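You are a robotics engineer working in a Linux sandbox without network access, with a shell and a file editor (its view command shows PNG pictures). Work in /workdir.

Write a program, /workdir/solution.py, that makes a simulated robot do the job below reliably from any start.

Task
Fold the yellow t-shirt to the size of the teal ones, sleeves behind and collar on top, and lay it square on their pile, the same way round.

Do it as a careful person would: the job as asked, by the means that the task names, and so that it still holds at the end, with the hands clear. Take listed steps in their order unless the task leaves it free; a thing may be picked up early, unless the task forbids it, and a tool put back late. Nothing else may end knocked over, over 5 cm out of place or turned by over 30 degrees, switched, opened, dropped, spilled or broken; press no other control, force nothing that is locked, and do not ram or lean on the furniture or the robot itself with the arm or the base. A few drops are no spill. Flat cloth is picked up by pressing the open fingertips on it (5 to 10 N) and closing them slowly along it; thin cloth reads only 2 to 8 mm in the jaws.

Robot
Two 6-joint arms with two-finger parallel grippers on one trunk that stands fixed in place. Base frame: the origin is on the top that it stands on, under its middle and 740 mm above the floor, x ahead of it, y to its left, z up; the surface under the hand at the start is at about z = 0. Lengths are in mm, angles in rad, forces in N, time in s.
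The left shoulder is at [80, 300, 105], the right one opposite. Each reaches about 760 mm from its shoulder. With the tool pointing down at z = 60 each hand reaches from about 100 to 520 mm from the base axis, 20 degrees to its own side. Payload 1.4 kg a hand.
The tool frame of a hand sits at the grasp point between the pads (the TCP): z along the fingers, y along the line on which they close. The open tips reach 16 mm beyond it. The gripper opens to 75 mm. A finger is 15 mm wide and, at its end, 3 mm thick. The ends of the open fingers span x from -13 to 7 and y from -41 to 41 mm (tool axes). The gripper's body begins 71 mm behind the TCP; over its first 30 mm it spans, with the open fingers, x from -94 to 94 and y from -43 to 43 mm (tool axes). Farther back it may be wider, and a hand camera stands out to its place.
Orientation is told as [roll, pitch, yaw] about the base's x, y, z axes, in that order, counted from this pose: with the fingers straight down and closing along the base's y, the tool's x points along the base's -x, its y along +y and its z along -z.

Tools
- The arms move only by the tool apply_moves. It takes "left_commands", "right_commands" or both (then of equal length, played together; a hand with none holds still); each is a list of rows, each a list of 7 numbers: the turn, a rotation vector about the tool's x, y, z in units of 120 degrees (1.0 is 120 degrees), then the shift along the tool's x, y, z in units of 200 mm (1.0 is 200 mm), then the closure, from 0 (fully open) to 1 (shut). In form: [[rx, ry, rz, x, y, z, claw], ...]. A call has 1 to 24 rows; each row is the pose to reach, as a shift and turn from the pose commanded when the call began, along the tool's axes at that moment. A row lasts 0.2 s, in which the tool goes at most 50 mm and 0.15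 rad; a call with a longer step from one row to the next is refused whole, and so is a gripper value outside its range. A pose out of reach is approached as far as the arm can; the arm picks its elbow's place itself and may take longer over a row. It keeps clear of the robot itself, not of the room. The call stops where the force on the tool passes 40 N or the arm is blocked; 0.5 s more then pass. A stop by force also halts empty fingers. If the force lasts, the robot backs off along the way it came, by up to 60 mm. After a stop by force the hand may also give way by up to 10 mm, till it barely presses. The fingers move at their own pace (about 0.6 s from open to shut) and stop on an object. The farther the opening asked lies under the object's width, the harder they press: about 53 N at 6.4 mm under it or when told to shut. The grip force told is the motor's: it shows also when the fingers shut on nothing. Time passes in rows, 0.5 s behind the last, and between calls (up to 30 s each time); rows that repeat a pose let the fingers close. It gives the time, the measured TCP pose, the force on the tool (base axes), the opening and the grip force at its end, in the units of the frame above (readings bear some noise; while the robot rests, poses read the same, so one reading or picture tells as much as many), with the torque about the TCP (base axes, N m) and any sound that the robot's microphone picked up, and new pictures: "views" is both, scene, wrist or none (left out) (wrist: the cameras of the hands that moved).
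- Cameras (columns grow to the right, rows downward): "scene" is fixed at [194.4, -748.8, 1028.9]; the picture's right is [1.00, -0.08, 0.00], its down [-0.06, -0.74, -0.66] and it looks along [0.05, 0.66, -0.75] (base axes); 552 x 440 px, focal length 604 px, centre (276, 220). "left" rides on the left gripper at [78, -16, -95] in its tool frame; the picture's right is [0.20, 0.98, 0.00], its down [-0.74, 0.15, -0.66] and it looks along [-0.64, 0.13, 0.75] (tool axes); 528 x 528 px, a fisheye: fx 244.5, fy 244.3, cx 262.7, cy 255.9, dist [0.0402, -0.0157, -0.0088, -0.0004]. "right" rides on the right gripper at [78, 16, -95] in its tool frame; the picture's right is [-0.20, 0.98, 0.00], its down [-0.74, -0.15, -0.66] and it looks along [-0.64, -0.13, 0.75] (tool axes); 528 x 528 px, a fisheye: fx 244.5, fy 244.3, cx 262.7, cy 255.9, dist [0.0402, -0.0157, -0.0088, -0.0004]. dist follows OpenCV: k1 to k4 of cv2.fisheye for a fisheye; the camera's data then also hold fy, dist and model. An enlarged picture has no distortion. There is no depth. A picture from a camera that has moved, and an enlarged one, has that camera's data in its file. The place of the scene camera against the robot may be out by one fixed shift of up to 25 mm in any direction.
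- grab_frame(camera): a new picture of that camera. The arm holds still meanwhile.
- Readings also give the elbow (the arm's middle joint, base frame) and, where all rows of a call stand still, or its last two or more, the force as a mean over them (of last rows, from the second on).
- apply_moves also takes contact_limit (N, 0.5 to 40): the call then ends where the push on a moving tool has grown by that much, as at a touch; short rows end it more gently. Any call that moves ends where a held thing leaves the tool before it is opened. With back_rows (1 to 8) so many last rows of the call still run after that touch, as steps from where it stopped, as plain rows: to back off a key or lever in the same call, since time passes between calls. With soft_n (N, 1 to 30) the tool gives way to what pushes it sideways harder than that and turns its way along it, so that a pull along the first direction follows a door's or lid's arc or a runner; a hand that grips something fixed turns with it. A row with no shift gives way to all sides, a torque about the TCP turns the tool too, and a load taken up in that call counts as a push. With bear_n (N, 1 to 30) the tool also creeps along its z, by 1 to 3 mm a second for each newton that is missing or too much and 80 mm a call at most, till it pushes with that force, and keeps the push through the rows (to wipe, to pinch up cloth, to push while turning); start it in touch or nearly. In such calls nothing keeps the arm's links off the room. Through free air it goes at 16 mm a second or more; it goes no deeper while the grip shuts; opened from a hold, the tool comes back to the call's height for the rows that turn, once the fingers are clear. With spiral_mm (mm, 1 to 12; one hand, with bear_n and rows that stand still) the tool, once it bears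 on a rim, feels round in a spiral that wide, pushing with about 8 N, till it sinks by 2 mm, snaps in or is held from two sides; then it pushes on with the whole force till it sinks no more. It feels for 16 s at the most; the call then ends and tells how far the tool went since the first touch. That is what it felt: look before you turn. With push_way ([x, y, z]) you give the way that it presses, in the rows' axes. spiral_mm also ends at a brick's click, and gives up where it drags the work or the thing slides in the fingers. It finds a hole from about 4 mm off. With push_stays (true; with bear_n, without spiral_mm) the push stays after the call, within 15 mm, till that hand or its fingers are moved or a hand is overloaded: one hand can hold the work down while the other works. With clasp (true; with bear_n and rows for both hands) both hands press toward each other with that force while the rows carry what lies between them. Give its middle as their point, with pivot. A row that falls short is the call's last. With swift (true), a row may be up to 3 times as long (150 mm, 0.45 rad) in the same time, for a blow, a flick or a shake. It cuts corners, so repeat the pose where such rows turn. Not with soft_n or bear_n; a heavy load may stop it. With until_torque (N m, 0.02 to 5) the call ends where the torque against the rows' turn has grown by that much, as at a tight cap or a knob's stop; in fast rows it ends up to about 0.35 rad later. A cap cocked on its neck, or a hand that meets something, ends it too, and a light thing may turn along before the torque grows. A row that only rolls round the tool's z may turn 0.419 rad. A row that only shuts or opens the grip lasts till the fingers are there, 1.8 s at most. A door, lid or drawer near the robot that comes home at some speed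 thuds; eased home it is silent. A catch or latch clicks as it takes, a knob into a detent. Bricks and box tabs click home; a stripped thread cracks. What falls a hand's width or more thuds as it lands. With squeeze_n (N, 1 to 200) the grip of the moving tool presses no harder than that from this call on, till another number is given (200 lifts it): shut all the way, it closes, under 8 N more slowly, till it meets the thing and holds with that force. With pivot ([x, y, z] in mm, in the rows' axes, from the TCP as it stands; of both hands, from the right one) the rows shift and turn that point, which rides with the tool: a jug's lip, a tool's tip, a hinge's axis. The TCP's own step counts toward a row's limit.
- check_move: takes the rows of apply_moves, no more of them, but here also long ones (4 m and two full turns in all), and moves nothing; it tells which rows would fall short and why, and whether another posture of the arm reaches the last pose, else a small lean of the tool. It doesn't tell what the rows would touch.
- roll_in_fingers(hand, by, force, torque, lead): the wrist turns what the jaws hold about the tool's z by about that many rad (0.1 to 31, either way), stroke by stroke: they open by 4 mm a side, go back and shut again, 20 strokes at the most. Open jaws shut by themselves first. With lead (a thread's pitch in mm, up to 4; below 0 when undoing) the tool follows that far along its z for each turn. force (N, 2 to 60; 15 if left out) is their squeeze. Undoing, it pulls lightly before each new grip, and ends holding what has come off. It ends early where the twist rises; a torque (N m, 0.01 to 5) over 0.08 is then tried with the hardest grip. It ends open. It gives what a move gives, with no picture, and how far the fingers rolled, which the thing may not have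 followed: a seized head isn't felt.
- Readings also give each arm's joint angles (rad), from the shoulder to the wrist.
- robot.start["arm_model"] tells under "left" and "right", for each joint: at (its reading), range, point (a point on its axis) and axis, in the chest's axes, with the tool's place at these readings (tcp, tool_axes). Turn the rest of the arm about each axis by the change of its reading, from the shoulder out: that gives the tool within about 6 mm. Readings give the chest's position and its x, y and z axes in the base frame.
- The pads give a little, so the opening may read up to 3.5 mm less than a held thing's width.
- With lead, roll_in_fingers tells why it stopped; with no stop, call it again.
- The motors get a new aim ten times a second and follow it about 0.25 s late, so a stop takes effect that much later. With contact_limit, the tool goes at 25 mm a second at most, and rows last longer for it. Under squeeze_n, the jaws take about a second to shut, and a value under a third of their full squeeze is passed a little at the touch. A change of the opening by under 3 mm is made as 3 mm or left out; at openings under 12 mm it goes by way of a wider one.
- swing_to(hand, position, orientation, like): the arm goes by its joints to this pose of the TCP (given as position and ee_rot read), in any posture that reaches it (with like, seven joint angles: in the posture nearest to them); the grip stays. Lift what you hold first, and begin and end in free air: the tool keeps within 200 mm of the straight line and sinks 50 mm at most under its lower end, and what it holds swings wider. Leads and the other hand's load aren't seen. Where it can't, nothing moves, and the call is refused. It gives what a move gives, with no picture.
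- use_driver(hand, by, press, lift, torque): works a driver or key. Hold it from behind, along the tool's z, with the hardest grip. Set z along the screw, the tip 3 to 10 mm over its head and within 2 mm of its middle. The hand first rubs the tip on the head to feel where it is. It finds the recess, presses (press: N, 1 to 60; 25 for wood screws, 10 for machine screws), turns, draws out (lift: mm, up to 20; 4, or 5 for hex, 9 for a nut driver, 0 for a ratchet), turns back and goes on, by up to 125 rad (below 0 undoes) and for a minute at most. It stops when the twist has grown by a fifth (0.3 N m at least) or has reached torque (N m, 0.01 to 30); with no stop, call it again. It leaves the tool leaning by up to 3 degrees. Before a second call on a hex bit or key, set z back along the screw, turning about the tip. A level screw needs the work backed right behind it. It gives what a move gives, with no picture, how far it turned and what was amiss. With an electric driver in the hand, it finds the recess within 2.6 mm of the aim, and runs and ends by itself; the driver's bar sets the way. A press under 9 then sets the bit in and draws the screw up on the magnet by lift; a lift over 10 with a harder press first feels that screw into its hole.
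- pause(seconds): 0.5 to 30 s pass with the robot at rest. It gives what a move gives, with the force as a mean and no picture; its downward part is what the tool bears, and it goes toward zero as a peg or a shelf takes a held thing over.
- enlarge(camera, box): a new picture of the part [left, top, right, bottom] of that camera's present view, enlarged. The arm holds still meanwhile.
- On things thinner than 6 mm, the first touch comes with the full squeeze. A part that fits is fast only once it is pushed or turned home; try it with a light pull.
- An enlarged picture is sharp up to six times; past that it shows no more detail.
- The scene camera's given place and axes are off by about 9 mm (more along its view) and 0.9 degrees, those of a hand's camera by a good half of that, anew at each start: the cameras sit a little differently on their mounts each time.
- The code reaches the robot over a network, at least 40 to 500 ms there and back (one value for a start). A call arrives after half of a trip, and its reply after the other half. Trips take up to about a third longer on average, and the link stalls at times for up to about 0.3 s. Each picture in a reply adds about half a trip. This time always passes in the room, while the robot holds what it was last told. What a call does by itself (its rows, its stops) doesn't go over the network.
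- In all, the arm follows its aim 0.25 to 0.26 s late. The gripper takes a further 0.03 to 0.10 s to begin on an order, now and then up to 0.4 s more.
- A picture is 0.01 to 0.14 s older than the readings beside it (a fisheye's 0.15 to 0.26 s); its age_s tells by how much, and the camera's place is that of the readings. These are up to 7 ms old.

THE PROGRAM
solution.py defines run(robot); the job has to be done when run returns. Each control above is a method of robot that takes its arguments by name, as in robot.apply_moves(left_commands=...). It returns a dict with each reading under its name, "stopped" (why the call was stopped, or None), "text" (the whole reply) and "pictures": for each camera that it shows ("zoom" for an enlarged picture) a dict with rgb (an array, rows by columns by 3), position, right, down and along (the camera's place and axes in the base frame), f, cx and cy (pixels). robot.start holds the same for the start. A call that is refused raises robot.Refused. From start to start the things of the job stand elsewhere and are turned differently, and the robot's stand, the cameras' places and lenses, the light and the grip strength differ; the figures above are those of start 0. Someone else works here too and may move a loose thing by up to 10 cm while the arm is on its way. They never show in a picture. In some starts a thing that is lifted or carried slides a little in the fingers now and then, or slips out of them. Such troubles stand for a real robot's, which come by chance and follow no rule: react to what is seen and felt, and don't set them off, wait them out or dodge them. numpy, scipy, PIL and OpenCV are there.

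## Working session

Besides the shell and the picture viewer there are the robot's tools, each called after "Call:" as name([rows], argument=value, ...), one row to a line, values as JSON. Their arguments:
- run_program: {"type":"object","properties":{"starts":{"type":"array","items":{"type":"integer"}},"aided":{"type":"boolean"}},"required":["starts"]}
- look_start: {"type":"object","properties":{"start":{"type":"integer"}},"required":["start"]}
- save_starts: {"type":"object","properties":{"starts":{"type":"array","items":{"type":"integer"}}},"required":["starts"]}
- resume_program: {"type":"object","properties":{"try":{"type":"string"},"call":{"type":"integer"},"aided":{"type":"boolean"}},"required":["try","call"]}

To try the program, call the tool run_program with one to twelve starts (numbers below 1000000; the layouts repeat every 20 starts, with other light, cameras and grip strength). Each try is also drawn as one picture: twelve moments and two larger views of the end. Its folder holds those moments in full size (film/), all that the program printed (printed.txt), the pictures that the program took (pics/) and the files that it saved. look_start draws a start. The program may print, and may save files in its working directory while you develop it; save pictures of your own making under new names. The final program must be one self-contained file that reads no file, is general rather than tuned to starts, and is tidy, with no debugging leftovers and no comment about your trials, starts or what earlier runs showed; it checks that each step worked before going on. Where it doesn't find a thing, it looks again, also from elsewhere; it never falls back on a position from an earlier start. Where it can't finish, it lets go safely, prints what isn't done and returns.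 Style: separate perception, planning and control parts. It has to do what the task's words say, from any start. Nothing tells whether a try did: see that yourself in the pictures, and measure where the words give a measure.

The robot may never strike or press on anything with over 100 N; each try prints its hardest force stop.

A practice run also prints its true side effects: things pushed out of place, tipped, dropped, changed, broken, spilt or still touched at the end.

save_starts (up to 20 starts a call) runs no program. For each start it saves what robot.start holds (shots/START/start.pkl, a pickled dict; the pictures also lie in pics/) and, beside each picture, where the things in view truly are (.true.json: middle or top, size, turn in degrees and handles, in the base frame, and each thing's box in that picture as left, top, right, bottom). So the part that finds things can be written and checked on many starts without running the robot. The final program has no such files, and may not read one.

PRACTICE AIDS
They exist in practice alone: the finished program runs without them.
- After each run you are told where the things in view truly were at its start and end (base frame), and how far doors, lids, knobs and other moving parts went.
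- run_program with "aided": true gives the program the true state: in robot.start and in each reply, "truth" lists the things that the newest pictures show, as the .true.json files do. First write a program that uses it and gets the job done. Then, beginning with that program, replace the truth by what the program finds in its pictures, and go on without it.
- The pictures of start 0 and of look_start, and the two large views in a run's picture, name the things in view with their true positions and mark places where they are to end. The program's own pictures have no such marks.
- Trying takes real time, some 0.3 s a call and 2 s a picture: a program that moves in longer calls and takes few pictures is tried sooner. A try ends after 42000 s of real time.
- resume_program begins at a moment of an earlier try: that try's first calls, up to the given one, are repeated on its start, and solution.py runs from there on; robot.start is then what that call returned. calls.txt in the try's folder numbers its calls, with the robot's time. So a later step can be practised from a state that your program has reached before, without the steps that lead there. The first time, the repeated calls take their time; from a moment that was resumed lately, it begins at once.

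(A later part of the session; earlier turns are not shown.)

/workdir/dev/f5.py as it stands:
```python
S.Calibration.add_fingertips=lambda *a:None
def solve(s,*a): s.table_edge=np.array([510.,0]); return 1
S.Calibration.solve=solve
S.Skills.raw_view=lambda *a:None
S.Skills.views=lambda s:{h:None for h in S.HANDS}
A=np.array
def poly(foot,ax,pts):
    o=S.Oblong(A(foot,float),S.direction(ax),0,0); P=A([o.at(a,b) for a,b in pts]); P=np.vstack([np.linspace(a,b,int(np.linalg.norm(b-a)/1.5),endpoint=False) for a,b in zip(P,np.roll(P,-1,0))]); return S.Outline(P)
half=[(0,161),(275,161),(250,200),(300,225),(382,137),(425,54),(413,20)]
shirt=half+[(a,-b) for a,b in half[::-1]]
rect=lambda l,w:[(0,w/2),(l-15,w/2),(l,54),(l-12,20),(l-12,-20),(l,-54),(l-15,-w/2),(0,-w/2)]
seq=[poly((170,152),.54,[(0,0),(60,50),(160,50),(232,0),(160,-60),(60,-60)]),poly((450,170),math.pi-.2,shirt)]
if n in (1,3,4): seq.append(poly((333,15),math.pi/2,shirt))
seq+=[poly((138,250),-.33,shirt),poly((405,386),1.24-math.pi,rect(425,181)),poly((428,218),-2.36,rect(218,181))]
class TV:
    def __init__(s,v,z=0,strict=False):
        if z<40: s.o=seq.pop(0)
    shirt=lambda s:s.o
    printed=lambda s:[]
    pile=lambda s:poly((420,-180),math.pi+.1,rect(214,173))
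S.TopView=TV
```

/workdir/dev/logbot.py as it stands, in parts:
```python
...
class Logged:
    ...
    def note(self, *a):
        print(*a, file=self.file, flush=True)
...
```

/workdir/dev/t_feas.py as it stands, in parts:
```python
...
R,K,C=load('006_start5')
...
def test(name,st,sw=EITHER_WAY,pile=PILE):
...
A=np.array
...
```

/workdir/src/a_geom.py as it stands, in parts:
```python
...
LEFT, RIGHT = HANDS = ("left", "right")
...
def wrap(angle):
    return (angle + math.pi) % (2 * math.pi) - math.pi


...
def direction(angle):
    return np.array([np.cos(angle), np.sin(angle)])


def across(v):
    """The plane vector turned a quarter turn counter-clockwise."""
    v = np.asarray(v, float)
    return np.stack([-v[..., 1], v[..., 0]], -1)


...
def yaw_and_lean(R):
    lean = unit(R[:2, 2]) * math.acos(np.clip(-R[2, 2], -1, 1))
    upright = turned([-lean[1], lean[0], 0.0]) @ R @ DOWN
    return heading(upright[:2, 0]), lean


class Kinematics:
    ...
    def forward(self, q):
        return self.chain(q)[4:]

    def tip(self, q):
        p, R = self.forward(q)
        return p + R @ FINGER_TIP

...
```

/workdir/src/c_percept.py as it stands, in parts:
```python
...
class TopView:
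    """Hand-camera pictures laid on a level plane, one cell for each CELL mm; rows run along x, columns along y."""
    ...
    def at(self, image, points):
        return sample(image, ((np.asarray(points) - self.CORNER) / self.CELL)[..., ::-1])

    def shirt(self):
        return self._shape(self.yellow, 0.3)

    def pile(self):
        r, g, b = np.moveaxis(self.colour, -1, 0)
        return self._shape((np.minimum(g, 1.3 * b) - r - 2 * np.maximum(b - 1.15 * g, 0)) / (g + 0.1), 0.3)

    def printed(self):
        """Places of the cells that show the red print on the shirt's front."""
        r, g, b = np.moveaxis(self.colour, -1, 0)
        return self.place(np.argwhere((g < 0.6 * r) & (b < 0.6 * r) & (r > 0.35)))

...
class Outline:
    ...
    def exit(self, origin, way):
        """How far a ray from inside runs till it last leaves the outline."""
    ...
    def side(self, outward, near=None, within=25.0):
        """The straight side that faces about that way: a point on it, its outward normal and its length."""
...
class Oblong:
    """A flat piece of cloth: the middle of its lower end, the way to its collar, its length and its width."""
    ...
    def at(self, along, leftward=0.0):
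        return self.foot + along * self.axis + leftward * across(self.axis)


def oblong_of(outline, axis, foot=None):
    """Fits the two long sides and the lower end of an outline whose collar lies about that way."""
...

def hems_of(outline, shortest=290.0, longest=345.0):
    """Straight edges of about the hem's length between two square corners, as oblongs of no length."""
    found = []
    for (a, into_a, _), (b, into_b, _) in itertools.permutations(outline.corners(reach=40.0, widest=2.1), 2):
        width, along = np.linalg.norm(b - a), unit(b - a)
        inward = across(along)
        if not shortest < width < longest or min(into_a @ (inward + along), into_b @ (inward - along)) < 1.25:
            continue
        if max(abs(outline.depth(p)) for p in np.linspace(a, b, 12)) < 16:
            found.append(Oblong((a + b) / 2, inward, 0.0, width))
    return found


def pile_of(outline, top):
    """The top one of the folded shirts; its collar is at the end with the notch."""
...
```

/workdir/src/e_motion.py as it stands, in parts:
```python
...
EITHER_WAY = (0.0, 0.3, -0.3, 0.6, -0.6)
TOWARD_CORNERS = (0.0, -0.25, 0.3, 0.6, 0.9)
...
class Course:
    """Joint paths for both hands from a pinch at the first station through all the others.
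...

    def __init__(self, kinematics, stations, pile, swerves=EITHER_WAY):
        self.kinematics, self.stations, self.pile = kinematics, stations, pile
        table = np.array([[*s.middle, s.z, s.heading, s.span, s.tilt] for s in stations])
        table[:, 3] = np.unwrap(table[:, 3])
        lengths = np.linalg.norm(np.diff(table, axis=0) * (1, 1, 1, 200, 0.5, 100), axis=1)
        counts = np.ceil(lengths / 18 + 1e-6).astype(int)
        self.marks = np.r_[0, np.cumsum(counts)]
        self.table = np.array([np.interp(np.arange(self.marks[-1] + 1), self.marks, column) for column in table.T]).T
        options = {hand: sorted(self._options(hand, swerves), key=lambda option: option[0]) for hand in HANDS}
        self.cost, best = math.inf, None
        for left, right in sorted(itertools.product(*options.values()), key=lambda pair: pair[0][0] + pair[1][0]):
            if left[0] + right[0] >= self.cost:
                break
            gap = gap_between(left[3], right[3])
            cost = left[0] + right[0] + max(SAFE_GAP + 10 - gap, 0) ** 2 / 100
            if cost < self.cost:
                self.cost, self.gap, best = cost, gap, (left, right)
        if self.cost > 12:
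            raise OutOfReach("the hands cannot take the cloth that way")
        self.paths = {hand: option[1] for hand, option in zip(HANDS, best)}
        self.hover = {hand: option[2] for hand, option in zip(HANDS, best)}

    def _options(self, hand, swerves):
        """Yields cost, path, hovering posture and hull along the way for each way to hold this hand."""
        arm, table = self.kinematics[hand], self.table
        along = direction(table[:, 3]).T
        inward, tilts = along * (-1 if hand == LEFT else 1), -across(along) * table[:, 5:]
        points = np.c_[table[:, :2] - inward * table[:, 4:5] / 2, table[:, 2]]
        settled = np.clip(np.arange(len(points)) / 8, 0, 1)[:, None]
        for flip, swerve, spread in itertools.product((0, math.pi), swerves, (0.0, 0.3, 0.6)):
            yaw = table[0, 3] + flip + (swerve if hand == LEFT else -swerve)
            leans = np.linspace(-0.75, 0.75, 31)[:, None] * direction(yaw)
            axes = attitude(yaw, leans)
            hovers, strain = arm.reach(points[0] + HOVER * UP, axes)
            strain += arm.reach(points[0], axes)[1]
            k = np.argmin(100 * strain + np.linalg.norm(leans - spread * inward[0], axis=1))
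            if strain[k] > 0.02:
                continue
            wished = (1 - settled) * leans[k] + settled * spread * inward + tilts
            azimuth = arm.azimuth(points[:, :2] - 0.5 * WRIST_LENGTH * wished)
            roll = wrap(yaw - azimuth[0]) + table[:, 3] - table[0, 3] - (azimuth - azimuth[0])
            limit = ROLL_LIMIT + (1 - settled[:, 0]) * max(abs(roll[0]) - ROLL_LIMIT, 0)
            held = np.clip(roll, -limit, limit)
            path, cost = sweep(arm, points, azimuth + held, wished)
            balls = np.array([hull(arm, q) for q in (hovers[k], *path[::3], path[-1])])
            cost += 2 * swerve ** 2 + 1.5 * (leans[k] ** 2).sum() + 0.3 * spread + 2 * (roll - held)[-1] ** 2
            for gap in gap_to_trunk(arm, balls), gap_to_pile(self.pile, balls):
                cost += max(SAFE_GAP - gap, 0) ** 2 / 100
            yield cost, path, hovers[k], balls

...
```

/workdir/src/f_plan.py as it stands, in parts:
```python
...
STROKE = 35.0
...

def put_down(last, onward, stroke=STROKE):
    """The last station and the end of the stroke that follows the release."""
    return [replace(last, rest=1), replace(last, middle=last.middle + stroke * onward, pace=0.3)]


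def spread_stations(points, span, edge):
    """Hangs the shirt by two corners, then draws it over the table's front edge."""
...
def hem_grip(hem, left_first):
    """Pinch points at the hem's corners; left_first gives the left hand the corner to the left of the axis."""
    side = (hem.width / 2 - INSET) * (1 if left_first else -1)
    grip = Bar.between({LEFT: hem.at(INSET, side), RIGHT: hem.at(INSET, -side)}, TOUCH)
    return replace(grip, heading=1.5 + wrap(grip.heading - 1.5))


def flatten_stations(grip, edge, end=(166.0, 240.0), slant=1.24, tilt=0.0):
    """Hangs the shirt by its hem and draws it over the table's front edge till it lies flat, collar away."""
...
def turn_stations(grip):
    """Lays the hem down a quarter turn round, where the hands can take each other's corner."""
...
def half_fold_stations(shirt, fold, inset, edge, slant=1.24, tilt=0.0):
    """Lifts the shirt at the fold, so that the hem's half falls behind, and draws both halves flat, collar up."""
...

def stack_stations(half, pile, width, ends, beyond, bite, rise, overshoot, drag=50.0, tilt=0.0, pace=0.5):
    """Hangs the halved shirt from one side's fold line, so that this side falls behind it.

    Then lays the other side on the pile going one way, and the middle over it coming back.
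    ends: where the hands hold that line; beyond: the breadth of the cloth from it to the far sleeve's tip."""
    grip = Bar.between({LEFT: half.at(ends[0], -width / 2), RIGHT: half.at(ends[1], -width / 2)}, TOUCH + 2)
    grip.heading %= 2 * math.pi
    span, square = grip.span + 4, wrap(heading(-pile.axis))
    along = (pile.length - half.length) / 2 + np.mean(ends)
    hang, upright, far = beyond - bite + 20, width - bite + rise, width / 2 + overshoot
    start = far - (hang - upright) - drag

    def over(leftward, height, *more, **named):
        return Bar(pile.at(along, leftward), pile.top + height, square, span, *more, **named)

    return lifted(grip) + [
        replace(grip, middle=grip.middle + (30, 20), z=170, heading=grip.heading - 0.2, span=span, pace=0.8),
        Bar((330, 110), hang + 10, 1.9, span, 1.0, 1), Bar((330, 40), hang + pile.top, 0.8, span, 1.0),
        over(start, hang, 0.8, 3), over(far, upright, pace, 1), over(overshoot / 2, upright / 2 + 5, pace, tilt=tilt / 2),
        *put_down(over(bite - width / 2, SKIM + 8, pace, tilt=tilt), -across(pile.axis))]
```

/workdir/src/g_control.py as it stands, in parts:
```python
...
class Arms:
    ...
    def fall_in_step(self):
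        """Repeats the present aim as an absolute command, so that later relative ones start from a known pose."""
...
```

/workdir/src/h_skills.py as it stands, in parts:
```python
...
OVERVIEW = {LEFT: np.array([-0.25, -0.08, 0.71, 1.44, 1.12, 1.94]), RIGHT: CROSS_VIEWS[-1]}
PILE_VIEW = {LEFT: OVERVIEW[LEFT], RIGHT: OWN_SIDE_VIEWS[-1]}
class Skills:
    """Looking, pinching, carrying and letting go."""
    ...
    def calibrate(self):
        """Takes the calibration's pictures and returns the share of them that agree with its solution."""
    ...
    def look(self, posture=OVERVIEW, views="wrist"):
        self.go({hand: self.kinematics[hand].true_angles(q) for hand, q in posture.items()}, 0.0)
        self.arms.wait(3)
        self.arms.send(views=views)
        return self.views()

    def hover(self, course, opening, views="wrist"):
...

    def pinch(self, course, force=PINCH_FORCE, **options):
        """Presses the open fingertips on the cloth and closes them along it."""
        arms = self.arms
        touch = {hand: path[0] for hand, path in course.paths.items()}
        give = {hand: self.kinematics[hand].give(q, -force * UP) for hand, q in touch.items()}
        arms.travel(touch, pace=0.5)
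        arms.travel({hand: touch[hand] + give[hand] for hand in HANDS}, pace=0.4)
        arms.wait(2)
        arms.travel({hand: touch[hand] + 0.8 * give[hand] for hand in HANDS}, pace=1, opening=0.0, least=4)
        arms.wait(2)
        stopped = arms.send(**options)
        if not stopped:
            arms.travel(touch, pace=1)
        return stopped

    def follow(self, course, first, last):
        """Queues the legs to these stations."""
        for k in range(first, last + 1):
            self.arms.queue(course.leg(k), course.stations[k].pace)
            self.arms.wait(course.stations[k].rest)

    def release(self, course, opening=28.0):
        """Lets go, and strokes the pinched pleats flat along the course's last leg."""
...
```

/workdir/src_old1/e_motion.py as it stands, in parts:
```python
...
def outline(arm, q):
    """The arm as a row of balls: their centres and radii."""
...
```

View /tmp/v.png

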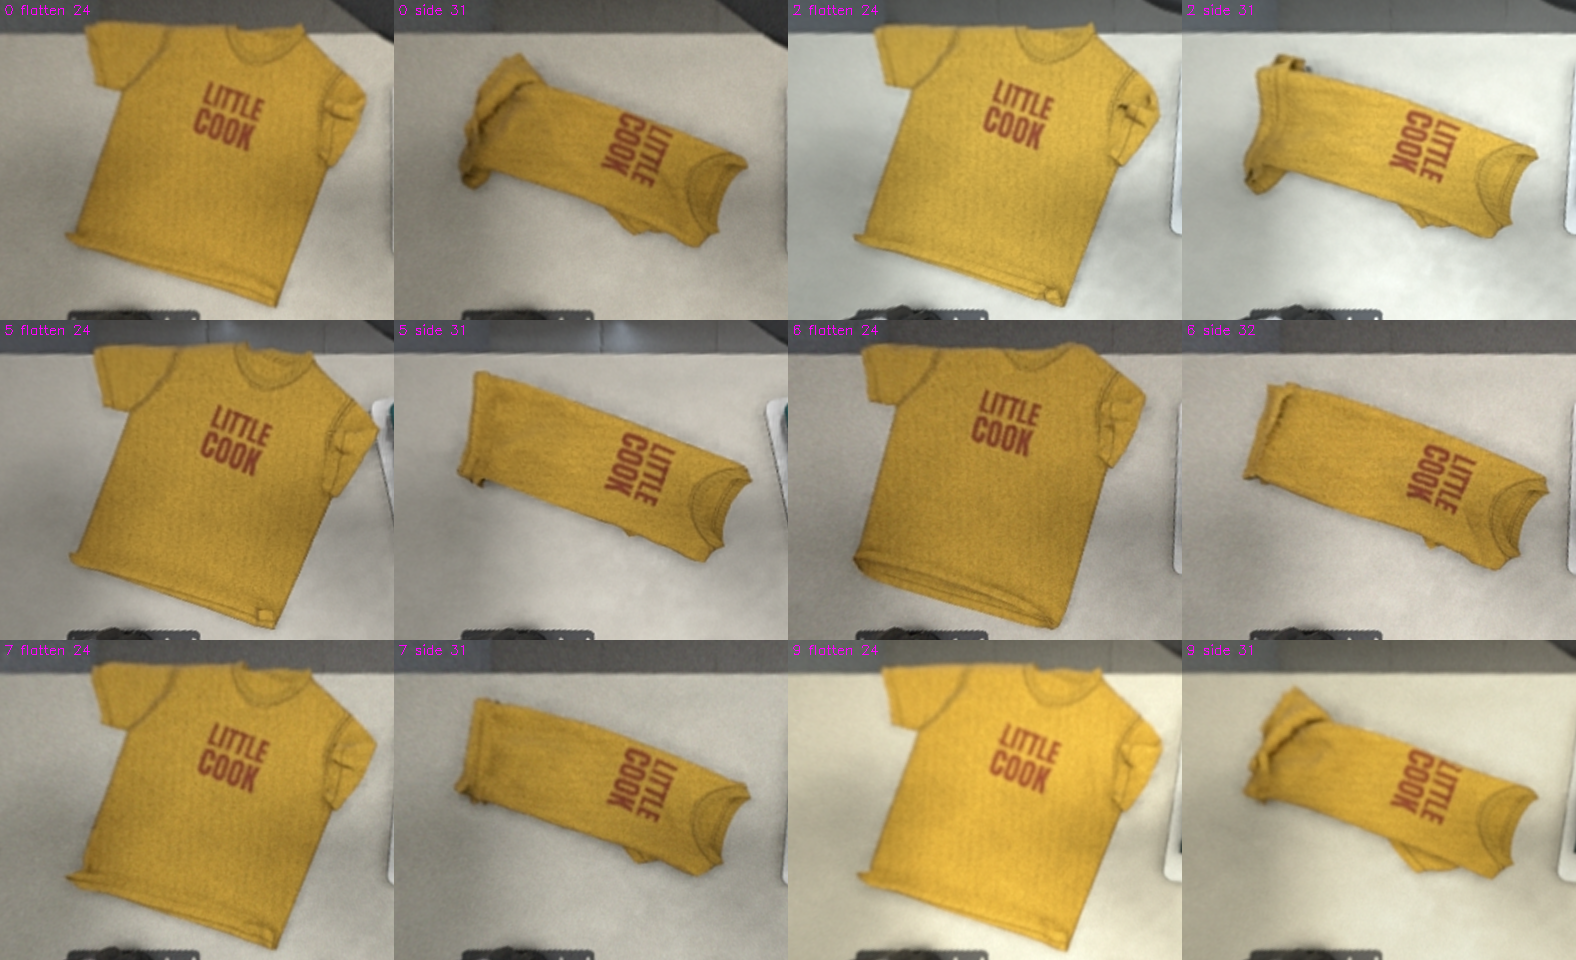

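```bash
cd /workdir; python3 - <<'E'
import re
p='src/e_motion.py'; s=open(p).read()
s=s.replace('''    def __init__(self, kinematics, stations, pile, swerves=EITHER_WAY):
        self.kinematics, self.stations, self.pile = kinematics, stations, pile
''','''    def __init__(self, kinematics, stations, pile, swerves=EITHER_WAY, rake=0.0):
        self.kinematics, self.stations, self.pile, self.rake = kinematics, stations, pile, rake
        swerves = swerves if isinstance(swerves, dict) else {hand: swerves for hand in HANDS}
''')
s=s.replace("sorted(self._options(hand, swerves),","sorted(self._options(hand, swerves[hand]),")
s=s.replace('''            leans = np.linspace(-0.75, 0.75, 31)[:, None] * direction(yaw)
''','''            closing = across(direction(yaw))
            leans = np.linspace(-0.75, 0.75, 31)[:, None] * direction(yaw) + self.rake * (closing @ inward[0]) * closing
''')
s=s.replace("cost += 2 * swerve ** 2 +","cost += (2 if swerves[0] == 0 else 6) * (swerve - swerves[0]) ** 2 +")
open(p,'w').write(s)
p='src/h_skills.py'; s=open(p).read()
s=s.replace("def pinch(self, course, force=PINCH_FORCE, **options):","def pinch(self, course, force=PINCH_FORCE, rows=4, **options):").replace("opening=0.0, least=4)","opening=0.0, least=rows)")
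open(p,'w').write(s)
p='src/f_plan.py'; s=open(p).read()
s=s.replace('''def put_down(last, onward, stroke=STROKE):''','''def put_down(last, onward, stroke=STROKE, widen=0.0):''').replace("middle=last.middle + stroke * onward, pace=0.3)","middle=last.middle + stroke * onward, span=last.span + 2 * widen, pace=0.3)")
s=s.replace("drag=50.0, tilt=0.0, pace=0.5):","drag=50.0, tilt=0.0, pace=0.5, stroke=STROKE, widen=0.0):").replace("-across(pile.axis))]\n","-across(pile.axis), stroke, widen)]\n")
open(p,'w').write(s)
p='src/c_percept.py'; s=open(p).read()
s=s.replace('''def hems_of(''','''def half_of(outline, axis):
    """Fits the fold and the short sides next to it, of a shirt folded across with its collar about that way."""
    end, outward, _ = outline.side(-axis)
    offsets = outline.points - end
    along, leftward = offsets @ -outward, offsets @ across(-outward)
    beside = leftward[(along > 15) & (along < 45)]
    left, right = np.median(beside[beside > beside.mean()]), np.median(beside[beside < beside.mean()])
    return Oblong(end + (left + right) / 2 * across(-outward), -outward, np.percentile(along, 99.5), left - right)


def hems_of(''')
open(p,'w').write(s)
E
cat > /tmp/t1.py <<'E'
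import sys; sys.path.insert(0,'/workdir/dev')
from t_feas import *
AL=(1.57,1.32,1.82,1.07,2.07)
for f,ax0 in (((215,230),-.33),((245,270),-.6)):
 hf=Oblong(A(f,float),direction(ax0),218,322)
 for c,a in (((289,-180),79),((289,-194),108),((346,-173),95),((310,-184),89)):
  ax=direction(math.radians(a+90)); pile=Oblong(A(c)-107*ax,ax,214,173,51)
  for nm,sw in (('XX',EITHER_WAY),('AA',AL),('XA',{LEFT:EITHER_WAY,RIGHT:AL})):
    try:
        cs=Course(K,stack_stations(hf,pile,181,(14,190),312,10,25,15),pile,sw,0.08)
        yl={h:[yaw_and_lean(K[h].forward(q)[1]) for q in cs.paths[h][[0,-1]]] for h in HANDS}
        print(ax0,c,a,nm,round(cs.cost,1),round(cs.gap),*[f"{h[0]} sw {wrap(2*(yl[h][0][0]-cs.stations[0].heading))/2:.2f}>{wrap(2*(yl[h][1][0]-cs.stations[-1].heading))/2:.2f} lean {yl[h][0][1]} {yl[h][1][1]}" for h in HANDS])
    except OutOfReach: print(ax0,c,a,nm,'FAIL')
E
python3 /tmp/t1.py
```

```text
-0.33 (289, -180) 79 XX 6.1 21 l sw 0.60>0.60 lean [0.49 0.09] [-0.15 -0.38] r sw -0.60>-0.60 lean [-0.45  0.53] [ 0.29 -0.06]
-0.33 (289, -180) 79 AA 9.9 57 l sw -1.32>-1.32 lean [ 0.06 -0.26] [-0.03 -0.51] r sw -1.07>-0.68 lean [-0.12  0.28] [ 0.29 -0.06]
-0.33 (289, -180) 79 XA 10.8 33 l sw 0.60>0.60 lean [0.49 0.09] [-0.15 -0.38] r sw -1.07>-0.68 lean [-0.12  0.28] [ 0.29 -0.06]
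-0.33 (289, -194) 108 XX 2.0 54 l sw -0.00>0.03 lean [ 0.28 -0.1 ] [-0.2 -0.2] r sw -0.60>-0.60 lean [-0.45  0.53] [0.57 0.19]
-0.33 (289, -194) 108 AA 1.1 62 l sw 1.57>1.57 lean [ 0.08 -0.03] [ 0.09 -0.11] r sw -1.32>-1.01 lean [-0.05  0.31] [0.57 0.19]
-0.33 (289, -194) 108 XA 1.3 45 l sw -0.00>0.03 lean [ 0.28 -0.1 ] [-0.2 -0.2] r sw -1.32>-1.01 lean [-0.05  0.31] [0.57 0.19]
-0.33 (346, -173) 95 XX 2.5 28 l sw 0.00>0.42 lean [ 0.57 -0.19] [-0.19 -0.44] r sw 0.00>0.00 lean [ 0.09 -0.03] [0.6  0.05]
-0.33 (346, -173) 95 AA 0.9 43 l sw 1.57>1.57 lean [ 0.08 -0.03] [-0.07 -0.55] r sw -1.57>-1.13 lean [0.01 0.26] [-0. -0.]
-0.33 (346, -173) 95 XA 1.3 39 l sw 0.30>0.39 lean [ 0.3  -0.03] [-0.04 -0.27] r sw -1.57>-1.06 lean [0.01 0.26] [0.3  0.03]
-0.33 (310, -184) 89 XX 2.2 47 l sw 0.30>0.43 lean [ 0.3  -0.03] [-0.05 -0.26] r sw -0.60>-0.60 lean [-0.45  0.53] [ 0.6  -0.01]
-0.33 (310, -184) 89 AA 1.3 49 l sw 1.57>1.57 lean [ 0.08 -0.03] [ 0.04 -0.36] r sw -1.32>-0.88 lean [-0.05  0.31] [ 0.3  -0.01]
-0.33 (310, -184) 89 XA 1.8 51 l sw 0.30>0.43 lean [ 0.3  -0.03] [-0.05 -0.26] r sw -1.32>-0.80 lean [-0.05  0.31] [ 0.6  -0.01]
-0.6 (289, -180) 79 XX 7.7 22 l sw 0.60>0.60 lean [ 0.5  -0.05] [-0.15 -0.38] r sw -0.60>-0.60 lean [-0.15  0.26] [ 0.29 -0.06]
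-0.6 (289, -180) 79 AA 9.8 35 l sw -1.32>-1.32 lean [ 0.06 -0.07] [ 0.11 -0.39] r sw -1.07>-0.68 lean [-0.05  0.26] [ 0.29 -0.06]
-0.6 (289, -180) 79 XA FAIL
-0.6 (289, -194) 108 XX 2.2 37 l sw 0.30>0.30 lean [ 0.28 -0.11] [-0.17 -0.23] r sw -0.60>-0.60 lean [-0.22  0.45] [0.57 0.19]
-0.6 (289, -194) 108 AA 1.1 64 l sw 1.57>1.57 lean [ 0.07 -0.05] [ 0.09 -0.11] r sw -1.32>-1.01 lean [0.01 0.26] [0.57 0.19]
-0.6 (289, -194) 108 XA 1.7 49 l sw 0.30>0.30 lean [ 0.28 -0.11] [-0.17 -0.23] r sw -1.32>-1.01 lean [0.01 0.26] [0.57 0.19]
-0.6 (346, -173) 95 XX 1.7 36 l sw 0.30>0.39 lean [ 0.28 -0.11] [-0.04 -0.27] r sw -0.30>-0.30 lean [-0.36  0.42] [0.6  0.05]
-0.6 (346, -173) 95 AA 0.8 44 l sw 1.57>1.57 lean [ 0.07 -0.05] [-0.07 -0.55] r sw -1.57>-1.13 lean [0.05 0.21] [-0. -0.]
-0.6 (346, -173) 95 XA 1.5 39 l sw 0.30>0.39 lean [ 0.28 -0.11] [-0.04 -0.27] r sw -1.57>-1.06 lean [0.05 0.21] [0.3  0.03]
-0.6 (310, -184) 89 XX 1.9 33 l sw 0.30>0.43 lean [ 0.28 -0.11] [-0.05 -0.26] r sw -0.30>-0.30 lean [-0.36  0.42] [ 0.6  -0.01]
-0.6 (310, -184) 89 AA 1.2 50 l sw 1.57>1.57 lean [ 0.07 -0.05] [ 0.04 -0.36] r sw -1.32>-0.88 lean [0.01 0.26] [ 0.3  -0.01]
-0.6 (310, -184) 89 XA 2.0 39 l sw 0.60>0.60 lean [ 0.25 -0.05] [-0.04 -0.27] r sw -1.32>-0.88 lean [0.01 0.26] [ 0.3  -0.01]
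```

```bash
cd /workdir; cat > dev/e6.py <<'E'


ALONG = (1.57, 1.32, 1.82, 1.07, 2.07)
VARIANTS = {  # modes, opening, force, rows, insets | rise, overshoot, drag, tilt, stroke, widen | half: inset, tilt
    0: ("AA", 60, 8, 8, (18, 20), (20, 15, 50, 0, 10, 30), (6, 0)),
    2: ("AA", 50, 8, 5, (14, 16), (20, 15, 30, 0.3, 15, 25), (6, 0.3)),
    5: ("AA", 75, 10, 10, (25, 27), (25, 20, 70, 0, 5, 40), (10, 0)),
    6: ("XX", 60, 10, 10, (12, 16), (20, 15, 50, 0.3, 45, 0), (3, 0.3)),
    7: ("XX", 75, 14, 12, (10, 12), (20, 15, 50, 0.5, 50, 0), (10, 0.5)),
    8: ("XX", 50, 5, 8, (8, 12), (25, 20, 30, 0, 40, 0), (3, 0)),
    9: ("XA", 60, 8, 8, (10, 20), (20, 15, 50, 0.3, 30, 20), (6, 0.5)),
    10: ("AA", 44, 6, 6, (12, 14), (15, 10, 50, 0.5, 20, 20), (14, 0.3)),
    11: ("XA", 60, 12, 8, (6, 24), (20, 20, 70, 0, 30, 25), (6, 0)),
    1: ("AA", 60, 12, 8, (20, 22), (20, 15, 50, 0.3, 0, 30), (6, 0.3)),
    3: ("XX", 60, 8, 3, (8, 10), (20, 15, 50, 0.3, 45, 0), (6, 0)),
    4: ("AA", 60, 5, 4, (18, 20), (28, 22, 50, 0, 10, 30), (6, 0.3))}


def experiment(bot, n):
    modes, last_opening, last_force, last_rows, insets, (rise, overshoot, drag, tilt, stroke, widen), (inset, half_tilt) = VARIANTS[n]
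    S = Skills(bot); A = S.arms; K = S.kinematics
    def state(label):
        aims = A.aims()
        bot.note("   #", label, *[f"{h[0]} tip {A.tip(h).round(1)} err {(A.tip(h) - K[h].tip(aims[h])).round(1)} w {A.width(h)}" for h in HANDS])
    def send(label, **k):
        why = A.send(**k); state(label)
        if why: bot.note("   # STOPPED", why); A.fall_in_step()
    def step(label, stations, shots, swerves=EITHER_WAY, opening=36.0, force=8.0, rows=4, rake=0.0, **more):
        course = Course(K, stations, pile, swerves, rake)
        bot.note("   # step", label, f"cost {course.cost:.1f} gap {course.gap:.0f}", *[f"{h[0]} {stations[0].end(h).round()} swerve {wrap(2 * (yaw_and_lean(K[h].forward(course.paths[h][0])[1])[0] - stations[0].heading)) / 2:.2f} lean {yaw_and_lean(K[h].forward(course.paths[h][0])[1])[1]}" for h in HANDS])
        S.hover(course, opening, **more); state("hover")
        S.pinch(course, force, rows, **more); state("pinched")
        first = 1
        for last in (*shots, len(stations) - 2):
            S.follow(course, first, last); send(f"{label} station {last}", **(dict(views="both") if shots else {})); first = last + 1
        S.release(course)
    def observe(**k):
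        views = list(S.look(views="both").values())
        top = TopView(views, **k); bot.note("   # overview", bot.n, "area", round(top.shirt().area), "print", len(top.printed()))
        return top
    def hem_of(outline, near):
        hems = hems_of(outline); bot.note("   # hems", hems)
        return min(hems or hems_of(outline, 260, 360), key=lambda hem: np.linalg.norm(hem.foot - near))
    bot.note("   # agree", S.calibrate(), S.calibration.table_edge)
    pickle.dump((S.calibration.errors, S.calibration.table_edge), open("calibration.pkl", "wb"))
    edge = S.calibration.table_edge[0]
    pile = pile_of(TopView([S.look(PILE_VIEW)[RIGHT]], z=48.0).pile(), 51.0); bot.note("   # pile", pile)
    corners = observe(strict=True).shirt().corners()
    a, b = max(itertools.combinations(corners, 2), key=lambda p: np.linalg.norm(p[0][0] - p[1][0]))
    a, b = sorted((a, b), key=lambda c: -c[0][1])
    step("spread", spread_stations({LEFT: a[0] + 16 * a[1], RIGHT: b[0] + 16 * b[1]}, 465, edge), ())
    top = observe(); hem = hem_of(top.shirt(), (450, 170)); swapped = False
    if n in (1, 3, 4):
        step("turn", turn_stations(hem_grip(hem, False)), (3,), TOWARD_CORNERS)
        hem = hem_of(observe().shirt(), (333, 20)); swapped = True
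    step("flatten", flatten_stations(hem_grip(hem, swapped), edge, tilt=0.4 if n % 2 else 0.0), (), TOWARD_CORNERS, rows=6)
    outline = observe().shirt(); shirt = oblong_of(outline, direction(-0.33)); bot.note("   #", shirt)
    step("half", half_fold_stations(shirt, 207, inset, edge, tilt=half_tilt), (3,))
    outline = observe(z=3.0).shirt(); half = half_of(outline, direction(-0.33)); bot.note("   #", half)
    width = 181.0
    top_at = 100 + outline.exit(half.at(100, -width / 2), half.axis); bot.note("   # top at", top_at)
    bite = 0.0 if modes == "AA" else last_opening / 2 - 12 if modes == "XX" else 8.0
    swerves = {hand: ALONG if mode == "A" else EITHER_WAY for hand, mode in zip(HANDS, modes)}
    stations = stack_stations(half, pile, width, (insets[0], top_at - insets[1]), 312, bite, rise, overshoot, drag, tilt, 0.5, stroke, widen)
    step("stack", stations, (1, 3, 5, 6, 7), swerves, last_opening, last_force, last_rows, 0.08, views="wrist")
    S.look(PILE_VIEW, "both"); bot.note("   # final", bot.n)
    S.look(OVERVIEW, "wrist")
    bot.pause(seconds=1.0)
E
python3 - <<'E'
s=open('/workdir/dev/f5.py').read()
s=s.replace("poly((405,386),1.24-math.pi,rect(425,181)),poly((428,218),-2.36,rect(218,181))]","poly((215,230),-.33,[(0,161),(68,161),(43,200),(93,225),(175,161),(207,161),(207,70),(218,54),(206,20),(206,-20),(218,-54),(207,-70),(207,-161),(175,-161),(93,-225),(43,-200),(68,-161),(0,-161)])]")
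open('/workdir/dev/f6.py','w').write(s)
E
python3 dev/build.py solution.py a_geom.py b_calib.py c_percept.py e_motion.py f_plan.py g_control.py h_skills.py dev/logbot.py dev/e6.py
python3 dev/fake.py 0 f6.py | tail -32 | cut -c1-190; for n in 1 7 9; do python3 dev/fake.py $n f6.py | grep -E "step|Error|rror" | cut -c1-150; done
```

```text
   # hover l tip [384.4 329.5  47. ] err [ 0.1 -0.1  0. ] w 36.0 r tip [284.   36.6  47. ] err [ 0.1 -0.1  0. ] w 36.0
26  rows 12 t=80.6 | l [375.2, 332.4, 6.3]  | r [278.6, 36.5, 3.8]    @@ gap 76 pole 185 tipz -19 pile 221 limit 0.00
   # pinched l tip [378.6 332.8 -10.3] err [ -5.8   3.1 -12.3] w 3 r tip [282.2  35.9 -14.9] err [ -1.6  -0.8 -16.9] w 3
27  rows 16 t=84.6 | l [550.4, 306.0, 262.6]  | r [511.6, -8.8, 261.8]    @@ gap 81 pole 185 tipz 2 pile 152 limit 0.00
   # half station 3 l tip [553.9 305.7 250.1] err [ 0.1 -0.1  0. ] w 3 r tip [516.1  -6.  250.1] err [ 0.1 -0.1  0. ] w 3
28  rows 19 t=89.2 | l [277.6, 371.8, 26.1]  | r [176.3, 79.4, 29.3]    @@ gap 77 pole 79 tipz 9 pile 114 limit 0.00
   # half station 7 l tip [280.6 371.6   9. ] err [ 0.1 -0.1  0. ] w 3 r tip [179.9  78.8   9. ] err [ 0.1 -0.1  0. ] w 3
29  rows 20 t=94.0 | l [361.3, 263.9, 516.8]  | r [295.8, 71.4, 471.9]    @@ gap 73 pole 44 tipz 9 pile 346 limit 0.00
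   # overview 29 area 76545 print 0
   # Oblong(foot=array([215., 230.]), axis=array([ 0.95, -0.32]), length=np.float64(217.03870071510082), width=np.float64(322.00003376274003), top=0.0)
   # top at 207.00000218191477
   # step stack cost 1.0 gap 44 l [203. 139.] swerve 1.57 lean [ 0.08 -0.03] r [363.  84.] swerve -1.57 lean [0.01 0.26]
30  rows 21 t=99.0 | l [202.6, 135.5, 66.4]  | r [363.5, 84.7, 64.4]    @@ gap 56 pole 104 tipz 49 pile 118 limit 0.00
   # hover l tip [202.5 138.7  48.9] err [ 0.1 -0.1 -0. ] w 60.0 r tip [362.7  83.7  49.1] err [ 0.1 -0.1  0. ] w 60.0
31  rows 16 t=103.0 | l [192.5, 147.9, 11.0]  | r [356.5, 75.1, -3.8]    @@ gap 59 pole 93 tipz -25 pile 116 limit 0.00
   # pinched l tip [193.3 151.6  -5.9] err [-9.1 12.8 -9.8] w 3 r tip [356.5  73.4 -19.3] err [ -6.1 -10.4 -23.5] w 3
32  rows 3 t=104.4 | l [201.7, 134.8, 47.3]  | r [362.7, 85.2, 45.6]    @@ gap 59 pole 80 tipz 4 pile 160 limit 0.00
   # stack station 1 l tip [202.7 138.6  29.9] err [ 0.1 -0.1 -0. ] w 3 r tip [362.7  83.7  30.1] err [ 0.1 -0.1  0. ] w 3
33  rows 13 t=107.8 | l [294.3, 201.5, 351.9]  | r [353.6, 21.1, 355.7]    @@ gap 90 pole 52 tipz 57 pile 175 limit 0.00
   # stack station 3 l tip [302.1 191.7 342. ] err [ 0.1 -0.1 -0. ] w 3 r tip [358.  28. 342.] err [ 0.1 -0.1  0. ] w 3
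34  rows 18 t=112.2 | l [398.4, -93.5, 392.5]  | r [217.4, -133.3, 395.5]    @@ gap 106 pole 111 tipz 347 pile 306 limit 0.00
   # stack station 5 l tip [ 398.4 -106.3  383.1] err [ 0.1 -0.1  0. ] w 3 r tip [ 226.3 -123.7  382.9] err [ 0.1 -0.1  0. ] w 3
35  rows 11 t=115.2 | l [418.8, -276.4, 257.8]  | r [238.9, -304.7, 262.3]    @@ gap 107 pole 82 tipz 252 pile 127 limit 0.00
   # stack station 6 l tip [ 416.5 -286.4  252.2] err [ 0.1 -0.1  0. ] w 3 r tip [ 244.4 -303.7  251.9] err [ 0.1 -0.1 -0. ] w 3
36  rows 6 t=117.2 | l [409.9, -181.5, 167.3]  | r [234.0, -206.2, 172.7]    @@ gap 79 pole 69 tipz 156 pile 95 limit 0.00
   # stack station 7 l tip [ 406.7 -188.9  156.7] err [ 0.1 -0.1  0. ] w 3 r tip [ 234.4 -206.3  156.4] err [ 0.1 -0.1  0. ] w 3
37  rows 7 t=119.4 | l [400.9, -87.1, 79.0]  | r [223.3, -107.3, 83.9]    @@ gap 44 pole 95 tipz 66 pile 6 limit 0.00
   # stack station 8 l tip [397.  -91.4  66.1] err [ 0.1 -0.1  0. ] w 3 r tip [ 224.6 -108.9   66. ] err [ 0.1 -0.1  0. ] w 3
38  rows 23 t=124.8 | l [361.3, 263.9, 516.8]  | r [351.0, -213.6, 516.9]    @@ gap 51 pole 98 tipz 66 pile 6 limit 0.00
   # final 38
39  rows 6 t=126.8 | l [361.3, 263.9, 516.8]  | r [295.8, 71.4, 471.9]    @@ gap 161 pole 145 tipz 458 pile 397 limit 0.00
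40 pause rows 0 t=126.8 | l [361.3, 263.9, 516.8]  | r [295.8, 71.4, 471.9] 
  File "/workdir/solution.py", line 1219, in step
   # step spread cost 0.9 gap 43 l [355. 261.] swerve 0.60 lean [ 0. -0.] r [185. 160.] swerve 0.00 lean [0.17 0.1 ]
   # step turn cost 1.7 gap 28 l [467. 317.] swerve 0.00 lean [-0.06 -0.29] r [408.  27.] swerve -0.30 lean [0.14 0.26]
    step("flatten", flatten_stations(hem_grip(hem, swapped), edge, tilt=0.4 if n % 2 else 0.0), (), TOWARD_CORNERS, rows=6)
  File "/workdir/solution.py", line 1219, in step
   # step spread cost 0.9 gap 43 l [355. 261.] swerve 0.60 lean [0. 0.] r [185. 160.] swerve 0.00 lean [0.17 0.1 ]
   # step flatten cost 2.9 gap 30 l [467. 317.] swerve -0.00 lean [-0.07 -0.34] r [408.  27.] swerve -0.90 lean [0.13 0.07]
   # step half cost 1.2 gap 46 l [383. 326.] swerve -0.00 lean [-0.1  -0.28] r [285.  40.] swerve 0.60 lean [-0.07  0.24]
   # step stack cost 2.0 gap 30 l [195. 141.] swerve 0.00 lean [ 0.52 -0.18] r [370.  81.] swerve 0.00 lean [ 0.09 -0.03]
   # step spread cost 0.9 gap 43 l [355. 261.] swerve 0.60 lean [ 0. -0.] r [185. 160.] swerve 0.00 lean [0.17 0.1 ]
   # step flatten cost 2.9 gap 29 l [467. 317.] swerve 0.00 lean [-0.07 -0.34] r [408.  27.] swerve -0.90 lean [0.18 0.09]
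   # step half cost 1.3 gap 51 l [384. 330.] swerve -0.00 lean [-0.1  -0.28] r [284.  36.] swerve 0.60 lean [-0.07  0.24]
   # step stack cost 1.6 gap 46 l [195. 141.] swerve 0.00 lean [ 0.28 -0.1 ] r [363.  84.] swerve -1.32 lean [-0.05  0.31]
```

```bash
cd /workdir; python3 dev/fake.py 1 f6.py | grep -E "hems|Trouble|OutOf" | cut -c1-250; cat > /tmp/t2.py <<'E'
import sys; sys.path.insert(0,'/workdir/dev')
from t_feas import *
for f,a in (((333,15),1.57),((333,15),1.42),((333,25),1.42),((345,30),1.42)):
  for tilt in (0,.25,.4):
    hem=Oblong(A(f,float),direction(a),0,322)
    test(f'{f} {a} {tilt}',flatten_stations(hem_grip(hem,True),510,tilt=tilt),TOWARD_CORNERS)
E
python3 /tmp/t2.py | cut -c1-250
```

```text
    raise OutOfReach("the hands cannot take the cloth that way")
solution.OutOfReach: the hands cannot take the cloth that way
   # hems [Oblong(foot=array([449.45, 169.7 ]), axis=array([-0.98,  0.2 ]), length=0.0, width=np.float64(319.8417525325641), top=0.0)]
   # hems [Oblong(foot=array([332.6 ,  15.47]), axis=array([0., 1.]), length=0.0, width=np.float64(319.8417525325633), top=0.0)]
    raise OutOfReach("the hands cannot take the cloth that way")
solution.OutOfReach: the hands cannot take the cloth that way
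(333, 15) 1.57 0 cost 3.80 gap 50 t 0.2 | l swerve 0.30>0.53 lean [-0. -0.] max 1.2 end [0. 0.] trunk 56 pile 66 err 0 | r swerve 0.25>1.46 lean [0.4  0.11] max 1.2 end [0.1  0.28] trunk 45 pile 54 err 0
(333, 15) 1.57 0.25 cost 4.27 gap 50 t 0.2 | l swerve 0.30>0.64 lean [-0. -0.] max 1.2 end [ 0.24 -0.08] trunk 38 pile 66 err 0 | r swerve 0.25>1.52 lean [0.4  0.11] max 1.2 end [0.33 0.2 ] trunk 25 pile 54 err 0
(333, 15) 1.57 0.4 cost 6.20 gap 39 t 0.2 | l swerve 0.60>0.79 lean [0.21 0.14] max 1.3 end [-0.21 -0.73] trunk 41 pile 65 err 0 | r swerve 0.25>1.53 lean [0.39 0.1 ] max 1.2 end [ 0.38 -0.13] trunk 44 pile 55 err 0
(333, 15) 1.42 0 cost 3.74 gap 60 t 0.2 | l swerve 0.30>0.53 lean [0. 0.] max 1.2 end [0. 0.] trunk 60 pile 82 err 0 | r swerve 0.25>1.46 lean [0.36 0.05] max 1.2 end [0.1  0.28] trunk 45 pile 38 err 0
(333, 15) 1.42 0.25 cost 4.21 gap 60 t 0.2 | l swerve 0.30>0.64 lean [0. 0.] max 1.2 end [ 0.24 -0.08] trunk 38 pile 82 err 0 | r swerve 0.25>1.52 lean [0.36 0.05] max 1.2 end [0.33 0.2 ] trunk 25 pile 38 err 0
(333, 15) 1.42 0.4 cost 6.14 gap 52 t 0.2 | l swerve 0.60>0.79 lean [0.23 0.11] max 1.3 end [-0.21 -0.73] trunk 39 pile 83 err 0 | r swerve 0.25>1.53 lean [0.35 0.03] max 1.2 end [ 0.38 -0.13] trunk 44 pile 40 err 0
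(333, 25) 1.42 0 cost 3.79 gap 56 t 0.2 | l swerve 0.30>0.53 lean [0. 0.] max 1.2 end [0. 0.] trunk 61 pile 91 err 0 | r swerve 0.25>1.46 lean [0.41 0.05] max 1.2 end [0.1  0.28] trunk 45 pile 42 err 0
(333, 25) 1.42 0.25 cost 4.27 gap 56 t 0.2 | l swerve 0.30>0.64 lean [0. 0.] max 1.2 end [ 0.24 -0.08] trunk 38 pile 91 err 0 | r swerve 0.25>1.52 lean [0.41 0.05] max 1.2 end [0.33 0.2 ] trunk 25 pile 42 err 0
(333, 25) 1.42 0.4 cost 6.24 gap 52 t 0.2 | l swerve 0.60>0.79 lean [0.23 0.11] max 1.3 end [-0.21 -0.73] trunk 39 pile 92 err 0 | r swerve 0.25>1.53 lean [0.4  0.04] max 1.2 end [ 0.38 -0.13] trunk 44 pile 44 err 0
(345, 30) 1.42 0 cost 4.53 gap 33 t 0.3 | l swerve 0.60>0.61 lean [0.23 0.11] max 1.3 end [-0.1  -0.28] trunk 51 pile 95 err 0 | r swerve -0.30>-0.30 lean [ 0.32 -0.15] max 1.4 end [-0. -0.] trunk 11 pile 70 err 0
(345, 30) 1.42 0.25 cost 5.34 gap 51 t 0.2 | l swerve 0.30>0.64 lean [-0.  0.] max 1.2 end [ 0.24 -0.08] trunk 38 pile 96 err 0 | r swerve 0.25>1.50 lean [0.45 0.04] max 1.2 end [ 0.24 -0.08] trunk 49 pile 50 err 0
(345, 30) 1.42 0.4 cost 6.26 gap 52 t 0.2 | l swerve 0.60>0.79 lean [0.23 0.11] max 1.3 end [-0.21 -0.73] trunk 51 pile 95 err 0 | r swerve 0.25>1.53 lean [0.45 0.04] max 1.2 end [ 0.38 -0.13] trunk 44 pile 50 err 0
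```

```bash
cd /workdir; sed -i 's/tilt=0.4 if n % 2 else 0.0/tilt=0.4 if n in (5, 7, 9, 11) else 0.0/' dev/e6.py; python3 dev/build.py solution.py a_geom.py b_calib.py c_percept.py e_motion.py f_plan.py g_control.py h_skills.py dev/logbot.py dev/e6.py
for n in 1 3 4; do python3 dev/fake.py $n f6.py | grep -E "# step|Error|OutOfReach:" | cut -c1-150; done
```

```text
   # step spread cost 0.9 gap 43 l [355. 261.] swerve 0.60 lean [ 0. -0.] r [185. 160.] swerve 0.00 lean [0.17 0.1 ]
   # step turn cost 1.7 gap 28 l [467. 317.] swerve 0.00 lean [-0.06 -0.29] r [408.  27.] swerve -0.30 lean [0.14 0.26]
   # step flatten cost 7.4 gap 24 l [185.  28.] swerve 0.30 lean [0.29 0.09] r [481.  27.] swerve -0.30 lean [ 0.53 -0.16]
   # step half cost 0.4 gap 36 l [384. 330.] swerve -0.00 lean [ 0. -0.] r [284.  36.] swerve -0.30 lean [0. 0.]
   # step stack cost 1.5 gap 42 l [205. 138.] swerve 1.32 lean [0.15 0.08] r [361.  84.] swerve -1.32 lean [-0.05  0.31]
   # step spread cost 0.9 gap 43 l [355. 261.] swerve 0.60 lean [0. 0.] r [185. 160.] swerve 0.00 lean [0.17 0.1 ]
   # step turn cost 1.7 gap 28 l [467. 317.] swerve 0.00 lean [-0.06 -0.29] r [408.  27.] swerve -0.30 lean [0.14 0.26]
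   # step flatten cost 7.3 gap 24 l [185.  28.] swerve 0.30 lean [0.29 0.09] r [481.  27.] swerve -0.30 lean [ 0.53 -0.16]
   # step half cost 0.1 gap 74 l [384. 330.] swerve 0.00 lean [0. 0.] r [284.  36.] swerve -0.00 lean [-0.  0.]
   # step stack cost 1.7 gap 33 l [193. 142.] swerve 0.00 lean [ 0.52 -0.18] r [372.  81.] swerve 0.00 lean [ 0.09 -0.03]
   # step spread cost 0.9 gap 43 l [355. 261.] swerve 0.60 lean [0. 0.] r [185. 160.] swerve 0.00 lean [0.17 0.1 ]
   # step turn cost 1.7 gap 28 l [467. 317.] swerve 0.00 lean [-0.06 -0.29] r [408.  27.] swerve -0.30 lean [0.14 0.26]
   # step flatten cost 7.4 gap 25 l [185.  28.] swerve 0.30 lean [0.29 0.09] r [481.  27.] swerve -0.30 lean [ 0.53 -0.16]
   # step half cost 0.4 gap 35 l [384. 330.] swerve -0.00 lean [0. 0.] r [284.  36.] swerve -0.30 lean [-0. -0.]
   # step stack cost 1.4 gap 32 l [203. 139.] swerve 1.57 lean [ 0.08 -0.03] r [363.  84.] swerve -1.32 lean [-0.05  0.31]
```

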